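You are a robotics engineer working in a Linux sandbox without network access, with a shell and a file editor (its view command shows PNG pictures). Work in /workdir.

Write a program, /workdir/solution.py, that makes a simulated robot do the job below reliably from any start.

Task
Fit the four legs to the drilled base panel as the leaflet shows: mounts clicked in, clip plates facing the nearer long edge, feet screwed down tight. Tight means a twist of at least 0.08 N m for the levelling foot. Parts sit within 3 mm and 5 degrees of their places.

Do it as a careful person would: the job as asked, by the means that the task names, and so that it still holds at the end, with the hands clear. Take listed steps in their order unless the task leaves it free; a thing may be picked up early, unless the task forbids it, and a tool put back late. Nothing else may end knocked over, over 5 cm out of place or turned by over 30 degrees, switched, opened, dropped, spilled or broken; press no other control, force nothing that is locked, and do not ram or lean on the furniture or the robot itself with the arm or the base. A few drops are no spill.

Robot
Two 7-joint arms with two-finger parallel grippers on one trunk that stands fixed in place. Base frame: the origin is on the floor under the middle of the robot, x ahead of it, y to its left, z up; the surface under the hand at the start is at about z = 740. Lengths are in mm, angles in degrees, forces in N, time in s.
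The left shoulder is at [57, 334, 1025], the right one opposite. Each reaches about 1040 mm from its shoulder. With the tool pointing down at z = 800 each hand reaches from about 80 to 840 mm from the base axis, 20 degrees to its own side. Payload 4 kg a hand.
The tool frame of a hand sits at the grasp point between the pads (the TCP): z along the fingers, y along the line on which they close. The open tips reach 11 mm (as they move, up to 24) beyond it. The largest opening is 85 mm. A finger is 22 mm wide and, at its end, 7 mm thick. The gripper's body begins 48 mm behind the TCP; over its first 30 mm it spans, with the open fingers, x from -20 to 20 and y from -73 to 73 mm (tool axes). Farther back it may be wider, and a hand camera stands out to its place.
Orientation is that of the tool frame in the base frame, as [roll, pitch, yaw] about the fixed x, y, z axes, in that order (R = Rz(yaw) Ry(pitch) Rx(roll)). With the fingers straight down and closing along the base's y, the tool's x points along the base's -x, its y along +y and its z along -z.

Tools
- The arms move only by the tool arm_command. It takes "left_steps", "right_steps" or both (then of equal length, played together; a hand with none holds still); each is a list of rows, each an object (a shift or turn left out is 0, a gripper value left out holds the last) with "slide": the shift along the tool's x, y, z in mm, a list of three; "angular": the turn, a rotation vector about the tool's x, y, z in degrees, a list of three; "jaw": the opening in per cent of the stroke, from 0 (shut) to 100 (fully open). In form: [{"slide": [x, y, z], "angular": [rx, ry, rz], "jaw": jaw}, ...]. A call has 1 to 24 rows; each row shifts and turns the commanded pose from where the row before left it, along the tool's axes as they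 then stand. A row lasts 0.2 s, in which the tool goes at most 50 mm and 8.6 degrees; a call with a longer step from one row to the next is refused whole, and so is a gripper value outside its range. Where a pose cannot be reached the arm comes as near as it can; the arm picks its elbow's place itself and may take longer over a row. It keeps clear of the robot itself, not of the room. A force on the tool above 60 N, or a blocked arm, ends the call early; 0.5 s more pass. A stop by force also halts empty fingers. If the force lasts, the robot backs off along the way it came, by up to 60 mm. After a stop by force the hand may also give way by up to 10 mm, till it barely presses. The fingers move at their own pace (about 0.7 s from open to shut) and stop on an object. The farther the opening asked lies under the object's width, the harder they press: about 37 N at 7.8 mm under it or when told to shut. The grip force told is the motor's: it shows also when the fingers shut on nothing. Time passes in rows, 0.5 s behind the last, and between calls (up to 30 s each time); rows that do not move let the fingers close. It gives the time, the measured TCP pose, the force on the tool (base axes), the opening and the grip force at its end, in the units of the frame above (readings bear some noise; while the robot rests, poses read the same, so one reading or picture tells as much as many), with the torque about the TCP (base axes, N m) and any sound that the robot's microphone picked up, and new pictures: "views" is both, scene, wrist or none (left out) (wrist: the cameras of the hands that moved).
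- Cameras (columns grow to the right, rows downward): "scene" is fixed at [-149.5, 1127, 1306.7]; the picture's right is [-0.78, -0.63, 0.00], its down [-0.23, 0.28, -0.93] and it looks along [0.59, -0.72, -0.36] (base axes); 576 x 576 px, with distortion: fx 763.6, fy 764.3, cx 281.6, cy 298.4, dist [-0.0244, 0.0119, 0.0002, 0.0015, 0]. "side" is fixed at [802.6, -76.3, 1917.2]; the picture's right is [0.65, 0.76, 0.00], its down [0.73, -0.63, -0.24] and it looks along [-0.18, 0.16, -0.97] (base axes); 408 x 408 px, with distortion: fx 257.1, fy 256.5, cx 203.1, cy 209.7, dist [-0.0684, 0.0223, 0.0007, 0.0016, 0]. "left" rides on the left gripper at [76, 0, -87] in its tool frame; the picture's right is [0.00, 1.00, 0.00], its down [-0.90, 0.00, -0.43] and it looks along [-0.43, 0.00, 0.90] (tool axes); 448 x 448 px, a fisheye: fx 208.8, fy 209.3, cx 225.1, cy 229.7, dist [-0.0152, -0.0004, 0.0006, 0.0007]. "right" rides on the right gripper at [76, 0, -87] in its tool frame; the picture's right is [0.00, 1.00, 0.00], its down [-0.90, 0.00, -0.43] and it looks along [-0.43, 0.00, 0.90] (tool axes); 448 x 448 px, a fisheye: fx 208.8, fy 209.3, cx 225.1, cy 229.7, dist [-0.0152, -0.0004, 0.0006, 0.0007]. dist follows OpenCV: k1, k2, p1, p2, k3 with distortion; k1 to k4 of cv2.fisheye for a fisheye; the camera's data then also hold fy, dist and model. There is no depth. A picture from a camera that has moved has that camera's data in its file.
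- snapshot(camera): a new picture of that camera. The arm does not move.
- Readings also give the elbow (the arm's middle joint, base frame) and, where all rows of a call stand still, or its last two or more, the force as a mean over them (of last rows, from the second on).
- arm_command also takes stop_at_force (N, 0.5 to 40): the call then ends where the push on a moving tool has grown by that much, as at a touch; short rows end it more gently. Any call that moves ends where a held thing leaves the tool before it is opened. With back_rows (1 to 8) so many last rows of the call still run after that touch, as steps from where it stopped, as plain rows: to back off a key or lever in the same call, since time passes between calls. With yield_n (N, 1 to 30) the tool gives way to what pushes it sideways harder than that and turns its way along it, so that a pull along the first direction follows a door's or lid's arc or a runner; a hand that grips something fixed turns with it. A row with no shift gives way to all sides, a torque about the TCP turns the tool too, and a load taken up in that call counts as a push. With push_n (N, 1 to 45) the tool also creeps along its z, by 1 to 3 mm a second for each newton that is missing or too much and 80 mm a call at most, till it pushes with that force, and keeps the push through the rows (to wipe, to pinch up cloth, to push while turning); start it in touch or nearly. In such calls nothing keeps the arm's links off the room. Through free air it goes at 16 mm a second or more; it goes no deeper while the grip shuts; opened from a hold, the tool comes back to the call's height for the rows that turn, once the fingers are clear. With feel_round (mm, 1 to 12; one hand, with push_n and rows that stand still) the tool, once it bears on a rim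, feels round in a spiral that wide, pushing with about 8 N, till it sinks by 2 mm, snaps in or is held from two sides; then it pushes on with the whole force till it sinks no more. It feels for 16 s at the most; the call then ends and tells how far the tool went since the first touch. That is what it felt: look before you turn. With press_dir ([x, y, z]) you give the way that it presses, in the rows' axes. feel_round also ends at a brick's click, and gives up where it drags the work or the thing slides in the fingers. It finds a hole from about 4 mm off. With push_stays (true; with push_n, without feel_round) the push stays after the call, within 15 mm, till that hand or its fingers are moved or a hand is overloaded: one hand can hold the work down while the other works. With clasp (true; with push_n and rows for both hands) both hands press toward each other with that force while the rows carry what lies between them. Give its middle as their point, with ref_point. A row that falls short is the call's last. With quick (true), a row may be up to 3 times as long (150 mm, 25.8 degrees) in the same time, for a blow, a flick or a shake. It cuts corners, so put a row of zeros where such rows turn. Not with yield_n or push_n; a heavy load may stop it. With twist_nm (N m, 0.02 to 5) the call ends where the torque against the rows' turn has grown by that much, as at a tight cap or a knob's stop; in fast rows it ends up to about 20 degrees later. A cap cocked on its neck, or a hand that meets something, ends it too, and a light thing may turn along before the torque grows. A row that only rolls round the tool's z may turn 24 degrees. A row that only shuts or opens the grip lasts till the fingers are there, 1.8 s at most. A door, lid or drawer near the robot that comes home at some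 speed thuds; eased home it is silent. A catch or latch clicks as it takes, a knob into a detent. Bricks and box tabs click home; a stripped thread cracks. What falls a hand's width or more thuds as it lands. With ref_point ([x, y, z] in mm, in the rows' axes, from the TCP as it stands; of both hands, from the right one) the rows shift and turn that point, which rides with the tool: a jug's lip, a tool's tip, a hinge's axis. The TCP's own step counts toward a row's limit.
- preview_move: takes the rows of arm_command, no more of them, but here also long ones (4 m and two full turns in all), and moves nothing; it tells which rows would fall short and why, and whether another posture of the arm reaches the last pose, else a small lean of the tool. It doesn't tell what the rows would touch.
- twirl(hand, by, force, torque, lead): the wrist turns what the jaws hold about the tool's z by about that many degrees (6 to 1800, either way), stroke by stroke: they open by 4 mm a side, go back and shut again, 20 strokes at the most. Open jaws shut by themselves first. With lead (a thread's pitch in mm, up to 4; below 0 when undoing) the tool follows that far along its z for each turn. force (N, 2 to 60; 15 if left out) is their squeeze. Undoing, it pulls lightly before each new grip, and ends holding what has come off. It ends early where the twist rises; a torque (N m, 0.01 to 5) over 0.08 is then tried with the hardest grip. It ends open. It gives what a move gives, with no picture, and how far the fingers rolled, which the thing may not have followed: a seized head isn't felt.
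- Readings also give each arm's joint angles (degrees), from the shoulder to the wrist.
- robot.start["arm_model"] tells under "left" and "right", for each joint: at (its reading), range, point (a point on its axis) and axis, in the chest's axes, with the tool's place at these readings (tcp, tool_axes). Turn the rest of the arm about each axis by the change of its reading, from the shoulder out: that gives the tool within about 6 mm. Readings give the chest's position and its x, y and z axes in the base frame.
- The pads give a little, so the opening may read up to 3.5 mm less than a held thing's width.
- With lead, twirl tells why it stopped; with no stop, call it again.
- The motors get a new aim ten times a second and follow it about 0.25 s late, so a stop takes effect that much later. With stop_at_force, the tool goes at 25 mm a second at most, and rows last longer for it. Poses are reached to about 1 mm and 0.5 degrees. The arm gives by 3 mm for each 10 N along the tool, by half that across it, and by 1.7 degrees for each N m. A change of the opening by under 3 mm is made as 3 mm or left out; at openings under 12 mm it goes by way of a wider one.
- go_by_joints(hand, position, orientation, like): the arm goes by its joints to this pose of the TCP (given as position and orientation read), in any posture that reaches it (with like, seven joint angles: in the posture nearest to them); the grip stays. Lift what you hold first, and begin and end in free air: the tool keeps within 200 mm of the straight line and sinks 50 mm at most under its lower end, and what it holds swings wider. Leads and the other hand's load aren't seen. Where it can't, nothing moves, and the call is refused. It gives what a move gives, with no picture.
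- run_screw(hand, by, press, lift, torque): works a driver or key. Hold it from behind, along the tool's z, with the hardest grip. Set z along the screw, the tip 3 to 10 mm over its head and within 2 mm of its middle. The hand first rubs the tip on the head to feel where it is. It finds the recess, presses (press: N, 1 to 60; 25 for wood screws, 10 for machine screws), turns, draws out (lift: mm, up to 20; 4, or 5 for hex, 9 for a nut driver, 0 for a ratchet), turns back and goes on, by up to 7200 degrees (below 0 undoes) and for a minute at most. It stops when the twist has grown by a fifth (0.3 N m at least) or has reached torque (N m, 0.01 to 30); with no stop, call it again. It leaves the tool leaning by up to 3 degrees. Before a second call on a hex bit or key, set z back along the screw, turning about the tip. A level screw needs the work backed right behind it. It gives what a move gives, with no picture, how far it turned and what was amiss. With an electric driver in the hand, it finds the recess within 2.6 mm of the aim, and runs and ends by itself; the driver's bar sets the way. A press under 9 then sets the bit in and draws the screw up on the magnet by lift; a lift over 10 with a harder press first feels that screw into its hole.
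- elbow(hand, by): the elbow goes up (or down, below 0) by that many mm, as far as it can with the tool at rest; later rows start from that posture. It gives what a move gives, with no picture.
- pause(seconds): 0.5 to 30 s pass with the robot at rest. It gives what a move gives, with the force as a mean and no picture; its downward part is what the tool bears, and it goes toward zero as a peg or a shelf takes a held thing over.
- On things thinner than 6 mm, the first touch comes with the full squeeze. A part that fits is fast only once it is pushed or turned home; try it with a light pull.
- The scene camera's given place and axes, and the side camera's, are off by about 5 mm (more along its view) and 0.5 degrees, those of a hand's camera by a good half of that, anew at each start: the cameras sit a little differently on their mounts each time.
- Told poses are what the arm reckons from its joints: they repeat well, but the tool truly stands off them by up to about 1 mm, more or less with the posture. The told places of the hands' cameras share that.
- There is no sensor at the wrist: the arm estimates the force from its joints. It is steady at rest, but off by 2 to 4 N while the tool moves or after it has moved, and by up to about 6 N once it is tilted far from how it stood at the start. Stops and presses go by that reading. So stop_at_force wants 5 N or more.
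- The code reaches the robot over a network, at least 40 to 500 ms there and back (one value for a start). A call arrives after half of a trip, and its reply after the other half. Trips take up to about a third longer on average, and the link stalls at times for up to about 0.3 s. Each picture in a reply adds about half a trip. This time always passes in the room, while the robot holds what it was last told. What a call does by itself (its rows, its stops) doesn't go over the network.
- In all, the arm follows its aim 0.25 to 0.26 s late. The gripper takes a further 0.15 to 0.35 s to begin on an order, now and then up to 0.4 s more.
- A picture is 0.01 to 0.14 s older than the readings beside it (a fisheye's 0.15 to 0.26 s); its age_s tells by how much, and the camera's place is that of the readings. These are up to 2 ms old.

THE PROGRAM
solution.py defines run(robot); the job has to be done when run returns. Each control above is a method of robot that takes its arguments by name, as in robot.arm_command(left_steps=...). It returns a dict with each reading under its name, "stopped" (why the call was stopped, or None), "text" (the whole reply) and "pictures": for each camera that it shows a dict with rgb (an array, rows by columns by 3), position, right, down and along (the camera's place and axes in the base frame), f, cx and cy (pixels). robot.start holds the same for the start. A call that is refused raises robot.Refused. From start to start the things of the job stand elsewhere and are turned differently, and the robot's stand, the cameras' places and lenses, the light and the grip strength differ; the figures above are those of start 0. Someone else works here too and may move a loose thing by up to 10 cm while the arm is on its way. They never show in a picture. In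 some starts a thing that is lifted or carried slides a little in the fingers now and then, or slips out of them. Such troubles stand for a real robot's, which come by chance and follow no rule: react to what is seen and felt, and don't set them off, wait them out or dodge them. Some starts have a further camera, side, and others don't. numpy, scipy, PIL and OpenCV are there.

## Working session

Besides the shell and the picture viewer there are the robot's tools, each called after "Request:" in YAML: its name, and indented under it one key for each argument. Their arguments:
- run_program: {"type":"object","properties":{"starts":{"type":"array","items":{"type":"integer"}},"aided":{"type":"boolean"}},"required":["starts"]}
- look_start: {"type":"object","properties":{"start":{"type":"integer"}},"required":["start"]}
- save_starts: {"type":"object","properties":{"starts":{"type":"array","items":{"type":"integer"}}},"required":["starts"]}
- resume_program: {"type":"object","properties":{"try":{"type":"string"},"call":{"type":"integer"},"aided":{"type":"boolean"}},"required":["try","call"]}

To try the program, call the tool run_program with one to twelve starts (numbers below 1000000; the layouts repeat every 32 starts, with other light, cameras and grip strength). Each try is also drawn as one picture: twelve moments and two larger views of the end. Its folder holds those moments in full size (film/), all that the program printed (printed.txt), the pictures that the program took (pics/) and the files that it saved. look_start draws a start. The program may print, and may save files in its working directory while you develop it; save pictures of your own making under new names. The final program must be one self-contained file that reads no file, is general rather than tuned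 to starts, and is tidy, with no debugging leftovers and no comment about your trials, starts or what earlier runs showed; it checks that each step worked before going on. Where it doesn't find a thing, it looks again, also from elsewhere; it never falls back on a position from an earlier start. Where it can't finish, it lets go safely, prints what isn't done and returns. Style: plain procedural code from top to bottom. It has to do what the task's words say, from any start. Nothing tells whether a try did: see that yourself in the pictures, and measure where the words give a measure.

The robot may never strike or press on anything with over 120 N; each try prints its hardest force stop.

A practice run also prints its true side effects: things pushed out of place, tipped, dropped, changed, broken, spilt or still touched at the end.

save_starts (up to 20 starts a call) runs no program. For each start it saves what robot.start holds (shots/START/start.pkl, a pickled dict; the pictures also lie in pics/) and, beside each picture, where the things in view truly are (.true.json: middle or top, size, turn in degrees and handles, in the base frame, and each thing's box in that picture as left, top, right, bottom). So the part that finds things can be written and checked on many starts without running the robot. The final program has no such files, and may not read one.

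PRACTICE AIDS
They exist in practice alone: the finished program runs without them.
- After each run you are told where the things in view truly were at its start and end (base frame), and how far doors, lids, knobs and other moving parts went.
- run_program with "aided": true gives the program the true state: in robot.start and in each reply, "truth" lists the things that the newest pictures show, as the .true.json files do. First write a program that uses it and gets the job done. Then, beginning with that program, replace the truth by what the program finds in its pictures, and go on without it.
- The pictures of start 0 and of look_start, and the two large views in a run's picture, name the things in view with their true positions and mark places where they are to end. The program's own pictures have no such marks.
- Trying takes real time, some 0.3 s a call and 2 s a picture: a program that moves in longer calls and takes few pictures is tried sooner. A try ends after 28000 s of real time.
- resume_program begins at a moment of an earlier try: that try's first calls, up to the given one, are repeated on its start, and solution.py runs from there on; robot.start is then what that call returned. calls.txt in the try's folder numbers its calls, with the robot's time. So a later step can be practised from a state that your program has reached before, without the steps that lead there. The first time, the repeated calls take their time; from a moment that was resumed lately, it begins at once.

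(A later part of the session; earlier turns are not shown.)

```bash
cd /workdir; ls; wc -l vis.py mot.py job.py dev.py; cat job.py
```

```text
bad.pkl
build.sh
cal0.pkl
cam.py
clipsP.pkl
close.pkl
dev.py
drops.pkl
exp.py
first.pkl
hf.pkl
holds.pkl
holds_old.pkl
job.py
lib0.py
mont.py
mot.py
o1.txt
o2.txt
old
ov.py
panels.pkl
picks.pkl
pics
prep.py
prof
rep.py
runs
shots
showlog.py
sol.py
solution.py
st.py
start0
survey.pkl
sv12.pkl
t1.py
t10.py
t11.py
t12.py
t13.py
t14.py
t15.py
t16.py
t2.py
t20.py
t21.py
t22.py
t23.py
t24.py
t25.py
t26.py
t27.py
t28.py
t3.py
t30.py
t31.py
t32.py
t33.py
t34.py
t35.py
t36.py
t37.py
t38.py
t39.py
t4.py
t40.py
t41.py
t42.py
t43.py
t44.py
t45.py
t46.py
t47.py
t48.py
t49.py
t5.py
t50.py
t51.py
t52.py
t53.py
t54.py
t55.py
t56.py
t6.py
t60.py
t61.py
t62.py
t63.py
t64.py
t65.py
t66.py
t7.py
t8.py
t9.py
tr.sh
v
vis.py
x_drop.py
x_inj.py
x_park.py
x_tw.py
x_tw0.py
x_unw.py
  534 vis.py
  397 mot.py
  564 job.py
   63 dev.py
 1558 total

# ---------------------------------------------------------------- choosing a grip

ROUND = [(azimuth, 0) for azimuth in range(0, 360, 15)]
# Ways to grip: the width between the pads, the turns (azimuth, roll) of the closing line, the ends of the line
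# along which the pads touch, and a cost.
GRIPS = {
    "mount": [(43, ROUND, ((0, 0, 15), (0, 0, 34)), 0),
              (51, [(0, 0), (180, 0)], ((-12, 0, 11), (12, 0, 11)), 6),
              (69, [(90, 0), (270, 0)], ((0, -12, 11), (0, 12, 11)), 6)],
    "tube": [(34, ROUND, ((0, 0, 58), (0, 0, 85)), 0), (34, ROUND, ((0, 0, 22), (0, 0, 49)), 6)],
    "clip": [(42.5, [(azimuth, 0) for azimuth in (0, 180, -12, 12, 168, 192)], ((0, 0, 11), (0, 0, 16)), 0),
             (16, [(0, 90), (0, -90)], ((15, 0, 8), (31, 0, 8)), 6)]
    + [(7.7, [(0, 0), (180, 0)], ((0, y, 0), (0, y, 16)), 12) for y in (-17.4, 17.4)],
    "foot": [(53.5, ROUND, ((0, 0, 16), (0, 0, 29.5)), 0)],
}
TIP_PLACES = np.array([(x, 0, z) for x in np.arange(-10, 10.1, 2) for z in np.arange(-4, 20.1, 0.5)])
# Height of a part's base over the panel where it meets its seat, where it is surely in, and where it is home.
SEATS = {"mount": (0, -3.5, -9), "tube": (25, 19.5, 5.5), "clip": (90.5, 86, 25), "foot": (90.5, 89.3, 74)}
TIGHT = 0.08  # N m


def grips(kind, T, pitches):
    """Ways to grip the part at T, each with its tool pose in the part's frame, its width and its cost."""
    for width, turns, ends, extra in GRIPS[kind]:
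        line = np.linspace(*ends, 15)
        corners = np.array([(x, y * (width / 2 + 14), 0) for x in (-11, 11) for y in (-1, 1)])
        for (azimuth, roll), pitch in product(turns, pitches):
            centre = frame(line.mean(0), turn((0, 0, azimuth)) @ turn((roll, 0, 0)) @ turn((0, pitch, 0)) @ DOWN)
            axes = (T @ centre)[2, :3]
            if axes[2] > -0.49 or abs(axes[1]) > 0.45:
                continue
            body, touch = (apply(np.linalg.inv(centre), points) for points in (wire(kind), line))
            wider = body[np.abs(np.abs(body[:, 1]) - width / 2 - 12) < 10.5] - TIP_PLACES[:, None]
            tips = apply(T @ centre, corners + TIP_PLACES[:, None])
            free = (~np.any((np.abs(wider[..., 0]) < 13) & (wider[..., 2] < 2), axis=1)
                    & np.all(tips[..., 2] > ground(bench["panel"], tips) + 1.5, axis=1)
                    & (TIP_PLACES[:, 2] - body[:, 2].min() < 45))
            touch = touch - TIP_PLACES[:, None]
            depth = np.clip(np.minimum(11 - np.abs(touch[..., 0]), -touch[..., 2]) / 6, 0, 1).mean(1)
            score = np.where(free, depth - 0.004 * np.abs(TIP_PLACES[:, 0]) - 0.0005 * TIP_PLACES[:, 2], 0)
            if score.max() > 0.25:
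                askew = kind in ("mount", "clip") and azimuth % 90 != 0
                yield {"grip": centre @ frame(TIP_PLACES[score.argmax()] - (0, 0, finger_tip(width))), "width": width,
                       "centre": line.mean(0), "makeshift": extra > 0,
                       "cost": extra + 1.5 * askew + 8 * (1 - score.max()) + 20 * abs(axes[1])}


def crowding(solids, T, cloud):
    room = clearance(solids + HAND_BACK, T, cloud)
    return 30 / (room + 2) if room > -0.5 else np.inf


def effort(hand, T, beyond=0):
    """The strain of a tool pose, and more for each time that a pose like it has led to trouble."""
    alike = sum(np.linalg.norm(T[:3, 3] - p[:3, 3]) < 40 and np.trace(T[:3, :3].T @ p[:3, :3]) > 2.8 for p in state["avoided"])
    return strain(hand, T, beyond) + 4 * alike ** 2


def cheapest(plans):
    return min(plans, key=lambda p: p["cost"], default={"cost": np.inf})


def parts_of(leg):
    return [t for t in things if leg and t.get("leg") is leg]


def plan(hand, thing, pitches, goals, cost_at):
    """The cheapest way for the hand to take the thing to one of the goals; cost_at(goal, way) prices that end."""
    T, cloud = thing["T"], obstacles([thing] + parts_of(thing.get("leg")))
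    ways, best = [], {"cost": np.inf}
    for way in grips(thing["kind"], T, pitches):
        tool = T @ way["grip"]
        cost = way["cost"] + effort(hand, tool)
        if cost < np.inf and headroom(HAND_BACK, tool, cloud[:0], 3) < 0:
            extra, opening = min((crowding(hand_solids(round(opening)), tool, cloud) + 20 / (opening - way["width"]), opening)
                                 for opening in (way["width"] + 10, min(way["width"] + 20, 85)))
            ways.append(dict(way, cost=cost + extra, opening=opening, hand=hand, thing=thing))
    for way in sorted(ways, key=lambda w: w["cost"]):
        for goal in goals if way["cost"] < best["cost"] else ():
            best = cheapest([best, dict(way, goal=goal, cost=way["cost"] + cost_at(goal, way))])
    return best


def seat_of(leg, kind):
    return leg["place"] @ upright(0, 0, SEATS[kind][2], {"mount": 90, "clip": leg["facing"]}.get(kind, 0))


def over_seat(kind, goal, height):
    """The pose of a part this far above where it meets its seat."""
    return raised(goal, SEATS[kind][0] - SEATS[kind][2] + height)


def beside_seat(kind, goal, grip):
    """The tool pose from which the camera sees both the part in the hand and, straight below it, its seat."""
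    tool = over_seat(kind, goal, 14) @ grip
    return frame(-70 * unit(tool[:3, 0] * (1, 1, 0))) @ tool


def plan_fitting(leg, thing):
    hand, kind = leg["hand"], thing["kind"]
    cloud = obstacles([thing] + parts_of(leg))
    cloud = cloud[np.linalg.norm(cloud[:, :2] - leg["place"][:2, 3], axis=1) < 230]

    def cost_at(goal, way):
        grip, fingers = way["grip"], hand_solids(round(way["width"] + 12))
        beside = beside_seat(kind, goal, grip)
        cost = effort(hand, over_seat(kind, goal, 4) @ grip, 20 * (kind == "foot")) + strain(hand, beside, 25) / 3
        if cost == np.inf or way["makeshift"]:
            return np.inf
        cost += 0.4 * (180 - lean(grip)) + exposure(beside[None, :3, 3]) / 25 + 4 * (kind == "clip" and grip[0, 0] < 0)
        if kind == "foot" or thing.get("leg"):
            return cost
        return cost + crowding(fingers, goal @ grip, cloud) + crowding(fingers + [load_solid(kind, np.linalg.inv(grip))], beside, cloud)
    goals = [seat_of(leg, kind) @ upright(0, 0, 0, yaw) for yaw in range(0, 360, PARTS[kind]["period"])]
    return plan(hand, thing, (0,) if kind == "foot" else (0, -5, 5, -10, 10), goals, cost_at)


def distance(thing, place):
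    return np.linalg.norm(middle_of(thing["kind"], thing["T"])[:2] - place[:2])


def free_place(hand, but=()):
    """The place on the middle of the panel that is farthest from other things."""
    cloud, panel = obstacles(but), upright(*optics[hand]["panel"])
    places = [apply(panel, (x, SIDE[hand] * y, 0)) for x in (-30, 30, -75) for y in (20, -30)]
    return max(places, key=lambda p: min(np.linalg.norm(cloud[:, :2] - p[:2], axis=1).min(), 85))


def righted(T, left):
    """The rotation of T turned toward upright by the shortest way, until it leans by this much."""
    axis = np.cross(T[:3, 2], (0, 0, 1)) + 1e-6 * T[:3, 0]
    return turn(unit(axis) * (lean(T) - left)) @ T[:3, :3]


def hang(tool, width):
    """How far over its place a part has to be let go, so that the hand stays off the panel."""
    return max(headroom(hand_solids(round(width + 12)) + HAND_BACK, tool, np.zeros((0, 3)), -2), 0)


def plan_staging(hand, thing):
    """A way to stand the thing on the middle of the panel, or to turn it there as far upright as the wrist allows,
    or else to lay it there with its top toward the robot."""
    kind, T = thing["kind"], thing["T"]
    place, cloud = free_place(hand, [thing]), obstacles([thing])
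    cloud = cloud[np.linalg.norm(cloud[:, :2] - place[:2], axis=1) < 400]
    if lean(T) < 10 and np.linalg.norm(T[:3, 3] - place) < 25:
        return {"cost": np.inf}

    def cost_at(goal, way):
        tool = goal @ way["grip"]
        cost = effort(hand, tool)
        if cost == np.inf:
            return cost
        if lean(goal) > 1:
            cost += 14 + lean(goal) / 4 + 4 * goal[0, 2] + 25 * (lean(goal) > lean(T) - 1)
        fall = hang(tool, way["width"])
        return cost + fall * (3 if kind == "tube" else 0.7) + crowding(hand_solids(round(way["width"] + 12)), raised(tool, fall), cloud)
    leans = [0] + [left for left in ((90,) if kind == "tube" else (20, 40, 68)) if left < lean(T) - 30]
    rotations = [righted(T, left) @ turn((0, 0, spin)) for left in leans
                 for spin in range(0, 360, 30 if left and lean(T) > 165 else 360)]
    if lean(T) > 30:
        rotations.append(T[:3, :3])
    goals = [resting(kind, turn((0, 0, yaw)) @ rotation, place) for rotation in rotations for yaw in range(0, 360, 30)]
    return plan(hand, thing, range(-55, 56, 5) if lean(T) < 10 else range(-180, 180, 4), goals, cost_at)

# ---------------------------------------------------------------- handling a part

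# How a part may sit in the fingers: as gripped, slid down, slid aside or tipped. Each with how much better it has to
# fit the picture, with where to start looking (x, z and pitch in the tool's axes), and with the spread of the fit.
# A tube is seen nearly end-on, which tells nothing about its tipping.
SLIDES = [(0, [(0, 0, 0)], (0.5, 0.5, 1.5, 0.2, 0.2, 1)),
          (0.05, [(0, z, 0) for z in (4, 8, 12, 16)], (0.5, 0.5, 3, 0.2, 0.2, 1)),
          (0.11, [(-6, 0, 0), (-3, 3, 0), (3, 3, 0), (6, 6, 0), (0, 10, 0)], (3, 0.5, 3, 0.2, 0.2, 1)),
          (0.15, [(0, 2, pitch) for pitch in (-22, -10, 10, 22)], (2, 0.5, 2, 0.2, 6, 1))]


def hover(way):
    """The tool pose over a planned grip, from which the fingers go straight down."""
    tool = way["thing"]["T"] @ way["grip"]
    return raised(tool, max(TABLE + 145 - tool[2, 3], 45))


def look_before_gripping(robot, way):
    """Checks from above that the thing and the way to its goal are as known, and refines the thing's pose."""
    hand, thing = way["hand"], way["thing"]
    kind, cam, others = thing["kind"], look(robot, hand), neighbours(thing["T"][:3, 3], [thing])
    starts = [thing["T"]]
    if kind == "tube" and lean(thing["T"]) < 10:
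        starts += [thing["T"] @ upright(0, 0, 0, yaw) for yaw in (-22, 22, 45)] + [upended(kind, thing["T"])]
    T, quality = max((fit_part(kind, start, [cam], (5, 5, 0.3, 0.1, 0.1, 5), others) for start in starts), key=lambda fit: fit[1])
    log('shot', hand, 'pick', cam, (kind, thing["T"], T, quality))
    moved = quality < SURE[kind] - 0.22 or np.linalg.norm(T[:3, 3] - thing["T"][:3, 3]) > 8
    if moved or has_changed(cam, np.linspace(T[:3, 3], way["goal"][:3, 3], 4)):
        raise Trouble("things are not where they were")
    thing["T"] = T


def pick_up(robot, way):
    """Grips the planned thing, and notes its pose in the tool frame."""
    hand, thing = way["hand"], way["thing"]
    state["tried"] = [thing["T"] @ way["grip"], way["goal"] @ way["grip"]]
    take_over(robot, hand)
    travel(robot, hand, hover(way))
    check_arrival(hand, hover(way))
    if not thing.get("leg"):
        look_before_gripping(robot, way)
    kind, T, tool = thing["kind"], thing["T"], thing["T"] @ way["grip"]
    set_jaws(robot, hand, way["opening"])
    move(robot, hand, raised(hover(way), -10))
    move(robot, hand, tool, step=10, stop_at_force=12)
    if np.linalg.norm(tool_pose(hand)[:3, 3] - tool[:3, 3]) > 4:
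        raise Trouble("the fingers met something on the way to the " + kind)
    set_jaws(robot, hand, 0)
    things[:] = [t for t in things if t is not thing]
    if abs(state[hand + "_finger_gap"] - way["width"] + 0.5) > 4:
        raise Trouble("the fingers did not close on the " + kind)
    hold = np.linalg.inv(tool_pose(hand)) @ T
    held.update(hand=hand, kind=kind, width=way["width"], centre=way["centre"],
                hold=frame((0, -apply(hold, way["centre"])[1], 0)) @ hold)


def carry(robot, tool):
    travel(robot, held["hand"], tool, load_solid(held["kind"], held["hold"]))
    check_arrival(held["hand"], tool)


def measure_hold(cam):
    """Notes the part's pose in the fingers as the hand's camera sees it; tells whether it has slid."""
    kind, tool = held["kind"], cam["tool"]
    T, axes = tool @ held["hold"], tool[:3, :3]
    centre, others = apply(T, held["centre"]), neighbours(T[:3, 3])
    seen, best = T, 0.3
    for doubt, slides, spread in SLIDES[:-1] if kind == "tube" else SLIDES:
        for x, z, pitch in slides:
            start = frame(centre + axes @ (x, 0, z), turn(pitch * axes[:, 1])) @ frame(-centre) @ T
            pose, quality = fit_part(kind, start, [cam], spread, others, axes=axes)
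            if quality - doubt > best:
                seen, best = pose, quality - doubt
    log('hold', kind, held["hold"], np.linalg.inv(tool) @ seen, best)
    held["hold"] = np.linalg.inv(tool) @ seen
    return np.abs(apply(seen, wire(kind)) - apply(T, wire(kind))).max() > 3


def tool_for(goal):
    """The tool pose that puts the part held at the goal."""
    tool = within_reach(held["hand"], goal @ np.linalg.inv(held["hold"]))
    return frame(goal[:3, 3] - (tool @ held["hold"])[:3, 3]) @ tool


def let_go(robot, hand):
    """Opens the fingers a little if they press on something, draws them straight up and opens them wide."""
    held.clear()
    if gap_of(hand) > 1:
        set_jaws(robot, hand, gap_of(hand) + 12 * (state[hand + "_finger_force"] > 5))
    T = tool_pose(hand)
    if T[2, 3] < TABLE + 144:
        move(robot, hand, raised(T, max(TABLE + 150 - T[2, 3], 45)), step=15)
    if gap_of(hand) < 80:
        set_jaws(robot, hand, 85)


def set_down(robot, goal):
    """Puts the part held down gently at the goal."""
    hand, kind = held["hand"], held["kind"]
    fall = hang(tool_for(goal), held["width"])
    carry(robot, raised(tool_for(goal), fall + 14))
    cam = look(robot, hand)
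    log('shot', hand, 'stage', cam, (kind, held["hold"]))
    if measure_hold(cam):
        move(robot, hand, raised(tool_for(goal), fall + 14))
    move(robot, hand, raised(tool_for(goal), fall or -3), step=2, stop_at_force=6)
    T = tool_pose(hand) @ held["hold"]
    things.append({"kind": kind, "T": resting(kind, righted(T, lean(goal)), (*middle_of(kind, T)[:2], bench["panel"][2]))})
    let_go(robot, hand)


def free_hand(robot):
    """Puts down what is still held, on the panel or else straight below, and lifts the hand clear."""
    hand = state["hand"]
    if held:
        T = tool_pose(hand) @ held["hold"]
        try:
            set_down(robot, resting(held["kind"], righted(T, lean(T) * (lean(T) > 20)), free_place(hand)))
        except Trouble:
            if held:
                held.clear()
                move(robot, hand, raised(tool_pose(hand), TABLE - tool_pose(hand)[2, 3]), step=5, stop_at_force=6)
    let_go(robot, hand)


def next_way(leg, kind, wanted):
    """What to grip next for this leg, and whether it goes straight to its seat. A part that is toppled, out of the
    hand's reach or in the way is first stood on the middle of the panel."""
    loose = sorted((t for t in things if not t.get("leg")), key=lambda t: -SIDE[leg["hand"]] * t["T"][1, 3])
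    at_seat = [t for t in loose if distance(t, leg["place"][:3, 3]) < 62]
    own = [t for t in loose if t["kind"] == kind][:wanted]
    around = [t for t in loose if any(0 < distance(t, middle_of(kind, o["T"])) < 120 for o in own)]
    for group in (at_seat, own, around):
        ready = [t for t in group if t["kind"] == kind and lean(t["T"]) < 10 and (group is not at_seat or len(group) == 1)]
        direct = cheapest(plan_fitting(leg, t) for t in ready)
        if direct["cost"] >= 55:
            staging = cheapest(plan_staging(hand, t) for t in group for hand in SIDE)
            if staging["cost"] < np.inf:
                return staging, False
        if direct["cost"] < np.inf:
            return direct, True
    raise Trouble("no %s was found that can be gripped" % kind)


def choose(robot, leg, kind, wanted):
    """A way to take a part of this kind to the leg, once all that has to be moved first is moved."""
    for _ in range(6):
        way, direct = next_way(leg, kind, wanted)
        log('plan', 'direct' if direct else 'staging', way)
        if direct:
            return way
        toppled = lean(way["thing"]["T"]) > 10
        pick_up(robot, way)
        set_down(robot, way["goal"])
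        if toppled:
            survey(robot, way["hand"])
    raise Trouble("no %s could be made ready" % kind)

# ---------------------------------------------------------------- fitting a part

def locate_seat(leg, kind, cam):
    """Moves the leg's place to where the picture shows what takes this part: holes, socket or tube mouth."""
    place = leg["place"]
    if kind == "mount":
        holes = apply(place, PEGS)
        spots = find_spots(cam, place[:2, 3], (40, 50), place[2, 3], 0.25)[0]
        shifts = [s - h for h in holes for s in spots if np.linalg.norm(s - h) < 7]
        shift, seen = np.mean(shifts or [np.zeros(3)], 0), len(shifts) >= 3
        log('seat', kind, shift, len(shifts))
    else:
        below = "mount" if kind == "tube" else "tube"
        T, quality = fit_part(below, seat_of(leg, below), [cam], (3, 3, 0.3, 0.05, 0.05, 0.5), outline=below == "mount")
        shift, seen = T[:3, 3] - place[:3, 3], quality > 0.5
        log('seat', kind, shift, quality)
    if not seen:
        raise Trouble("the seat for the %s was not seen" % kind)
    leg["place"] = frame((shift[0], shift[1], 0)) @ place


def nearest_seat(leg, kind):
    """Of the right poses for the part held, the one that it is turned least from."""
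    seat = seat_of(leg, kind)
    twist = heading(tool_pose(leg["hand"]) @ held["hold"]) - heading(seat)
    return seat @ upright(0, 0, 0, twist if kind == "foot" else twist - wrap(twist, PARTS[kind]["period"]))


def aim(robot, leg, kind, goal):
    """Brings the part held to just over its seat, by one picture that shows them both."""
    hand = leg["hand"]
    carry(robot, beside_seat(kind, goal, np.linalg.inv(held["hold"])))
    cam = look(robot, hand)
    log('shot', hand, 'aim', cam, (kind, held["hold"], leg["place"]))
    if measure_hold(cam):
        if kind == "foot" or lean(cam["tool"] @ held["hold"]) > 8:
            raise Trouble("the %s slid in the fingers" % kind)
        carry(robot, beside_seat(kind, goal, np.linalg.inv(held["hold"])))
    locate_seat(leg, kind, cam)
    goal = nearest_seat(leg, kind)
    move(robot, hand, tool_for(over_seat(kind, goal, 14)), step=18)
    move(robot, hand, tool_for(over_seat(kind, goal, 3)), step=5, stop_at_force=8)


def height_of(leg, hold):
    """How high over the panel the base of the part in the hand is."""
    log('height', (tool_pose(leg["hand"]) @ hold), leg["place"])
    return (tool_pose(leg["hand"]) @ hold)[2, 3] - leg["place"][2, 3]


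def twisting(hand, angle):
    """Rows that turn the part held about its own upright axis."""
    T = tool_pose(hand)
    base = (T @ held["hold"])[:3, 3]
    return rows_along(T, [frame(base, turn((0, 0, a))) @ frame(-base) @ T for a in np.linspace(0, angle, 5)[1:]])


def enter(robot, leg, kind):
    """Lowers the part with a light push; tells whether it went in. If it bears on the rim, a tube is turned step by
    step until its square end drops in, and then any part feels round for its seat."""
    hand = leg["hand"]
    way = SIDE[hand] * np.copysign(1, state[hand + "_joint angles"][6])
    twists = [0, 0] + ([-4, 8, -12, 16] + [4.1] * 20) * (kind == "tube")
    for twist, force, options in [(twist, 8, {}) for twist in twists] + [(0, 12, {"feel_round": 3})]:
        press(robot, hand, force, (twisting(hand, way * twist) if twist else [{}] * 4) + [{}] * 4, **options)
        if height_of(leg, held["hold"]) < SEATS[kind][1] or (kind == "mount" and state["clicked"]):
            return True
    return False


def click_in(robot, leg, hold):
    """Pushes a mount ever harder until it clicks; one that is fully down after repeated tries counts as in."""
    leg["pushes"] += 1
    rocking = [{"angular": [0.4 * a, 0.4 * b, 0]} for a, b in [(1, 0), (0, 1), (-1, 0), (-1, 0), (0, -1), (0, -1), (1, 0), (0, 1)]]
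    for force, rows in ((20, [{}] * 8), (32, [{}] * 8), (45, [{}] * 8), (45, rocking * 2)):
        if not state["clicked"]:
            press(robot, leg["hand"], force, rows)
            log('height', (tool_pose(leg["hand"]) @ hold), leg["place"])
    return state["clicked"] or (leg["pushes"] > 2 and height_of(leg, hold) < SEATS["mount"][2] + 2)


def slide_home(robot, leg, kind, hold):
    """Pushes a tube or a clip down; tells whether it got to the bottom."""
    for force in (8, 10, 14):
        press(robot, leg["hand"], force, [{}] * (24 if kind == "clip" and force == 8 else 10))
        above = height_of(leg, hold) - SEATS[kind][2]
        if above < 1.5:
            break
    return above < 2.5


def tighten(robot, hand):
    """Turns the foot on in small steps; tells whether the wrist has felt several times the twist that counts as tight."""
    set_jaws(robot, hand, GRIPS["foot"][0][0] - 2.5)
    slack = state[hand + "_ft_torque"][2]
    for _ in range(24):
        play(robot, hand, [{"angular": [0, 0, 1]}] * 2 + [{}] * 2)
        log('twist', hand, slack)
        if state[hand + "_ft_torque"][2] - slack > 4 * TIGHT:
            return True
    return False


def screw_down(robot, hand):
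    """Runs the foot down with a light squeeze, which slips before it can strain the leg, and tightens it."""
    for _ in range(5):
        reply = note(robot.twirl(hand=hand, by=720, force=7, torque=TIGHT, lead=4))
        log('play', hand, reply, 'twirl')
        if reply["stopped"] and "twist" not in reply["stopped"] and "too hard" not in reply["stopped"]:
            raise Trouble("the foot could not be turned (%s)" % reply["stopped"])
        if reply["stopped"] and tighten(robot, hand):
            return True
    return False


def put_in(robot, leg, way):
    """Grips the part, takes it to its seat unless it is there already, and drives it home."""
    hand, kind, in_seat = leg["hand"], way["thing"]["kind"], bool(way["thing"].get("leg"))
    pick_up(robot, way)
    if in_seat:
        goal = nearest_seat(leg, kind)
        T = tool_pose(hand) @ held["hold"]
        move(robot, hand, tool_for(frame(T[:3, 3], goal[:3, :3]) if kind == "clip" else T), step=5, stop_at_force=15)
    else:
        goal, state["clicked"] = way["goal"], False
    for attempt in range(3):
        if attempt or not in_seat:
            aim(robot, leg, kind, goal)
        if enter(robot, leg, kind):
            break
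    else:
        raise Trouble("the %s did not go into its seat" % kind)
    hold = held["hold"]
    held.clear()
    if kind == "foot":
        if leg["driven"]:
            note(robot.twirl(hand=hand, by=-360, force=10, lead=-4))
        leg["driven"] = screw_down(robot, hand)
    else:
        leg["driven"] = click_in(robot, leg, hold) if kind == "mount" else slide_home(robot, leg, kind, hold)
    let_go(robot, hand)


def inspect(robot, leg, kind):
    """Looks at the leg from its clip plate's side; gives the pose of the part in its seat, or None if none is there."""
    hand, seat = leg["hand"], seat_of(leg, kind)
    take_over(robot, hand)
    view = leg["place"] @ upright(0, 0, 160 if kind == "foot" else 134, leg["facing"])
    travel(robot, hand, pointing(view[:3, 3], heading(view) + 180))
    cam = look(robot, hand)
    log('shot', hand, 'check', cam, (kind, seat))
    if kind == "clip":
        yaw, contrast = find_plate(cam, seat)
        log('plate', yaw, contrast)
        return seat @ upright(0, 0, 0, yaw) if contrast > 0.35 else None
    starts = [raised(seat, up) for up in np.linspace(0, SEATS[kind][0] - SEATS[kind][2], 4)]
    others = [(PARTS["mount"]["solids"], seat_of(leg, "mount"))] if kind == "tube" else []
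    T, quality = max((fit_part(kind, start, [cam], (2, 2, 5, 1, 1, 2), others) for start in starts), key=lambda fit: fit[1])
    log('seen', kind, np.linalg.inv(seat) @ T, quality)
    log('foot', kind, cam, leg)
    return T if quality > 0.55 and np.linalg.norm(T[:2, 3] - seat[:2, 3]) < 6 and lean(T) < 10 else None


def is_home(leg, kind, T):
    off = np.linalg.inv(seat_of(leg, kind)) @ T
    driven = leg["driven"] or (kind == "mount" and state["clicked"])
    return driven and off[2, 3] < 3.5 and (kind != "clip" or abs(heading(off)) < 3.1)


def fit_to_leg(robot, leg, kind, wanted):
    """Fits one part, again and again if need be; tells whether a picture has shown it home."""
    leg.update(driven=False, pushes=0)
    state["clicked"] = False
    for attempt in range(12):
        log('step', kind, leg["name"], attempt)
        try:
            thing = None
            if attempt:
                free_hand(robot)
                last, T = state["hand"], inspect(robot, leg, kind)
                things[:] = [t for t in things if not (t.get("leg") is leg and t["kind"] == kind)]
                if T is None:
                    leg["driven"] = False
                    survey(robot, last)
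                    if lacking(things):
                        survey(robot, other(last))
                else:
                    thing = {"kind": kind, "T": T, "leg": leg}
                    things[:] = [t for t in things if t.get("leg") or distance(t, T[:3, 3]) > 15] + [thing]
                    if is_home(leg, kind, T):
                        return True
            way = plan_fitting(leg, thing) if thing else choose(robot, leg, kind, wanted)
            if way["cost"] == np.inf:
                raise Trouble("the %s cannot be gripped in its seat" % kind)
            put_in(robot, leg, way)
        except (Trouble, robot.Refused) as trouble:
            print("%s leg, %s: %s" % (leg["name"], kind, trouble))
            state["avoided"] += state["tried"]
        state["tried"] = []
    return False

# ---------------------------------------------------------------- the job

def assemble(robot, to_do):
    """Works through the leaflet's steps, and strikes each off the list once it is seen done."""
    for attempt in range(3):
        try:
            explore(robot)
            break
        except Trouble as trouble:
            print(trouble)
    else:
        return
    legs = {}
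    for name, index in (("near right", 0), ("near left", 1), ("far right", 2), ("far left", 3)):
        hand = name.split()[1]
        legs[name] = {"name": name, "hand": hand, "facing": 180 if index < 2 else 0,
                      "place": leg_places(optics[hand]["panel"])[index]}
    while to_do:
        kind, name = to_do[0]
        wanted = sum(k == kind and legs[n]["hand"] == legs[name]["hand"] for k, n in to_do)
        if not fit_to_leg(robot, legs[name], kind, wanted):
            return
        to_do.pop(0)


def run(robot):
    note(robot.start)
    log('start', robot)
    names = ["far right", "near right", "far left", "near left"]
    to_do = [(kind, name) for kind, way in (("mount", 1), ("tube", -1), ("clip", 1), ("foot", -1)) for name in names[::way]]
    try:
        assemble(robot, to_do)
        free_hand(robot)
        for hand in SIDE:
            park(robot, hand)
    except (Trouble, robot.Refused) as trouble:
        print(trouble)
    print("Not done: " + ", ".join("%s of the %s leg" % step for step in to_do) if to_do else "All four legs are fitted.")
    log('end')
```

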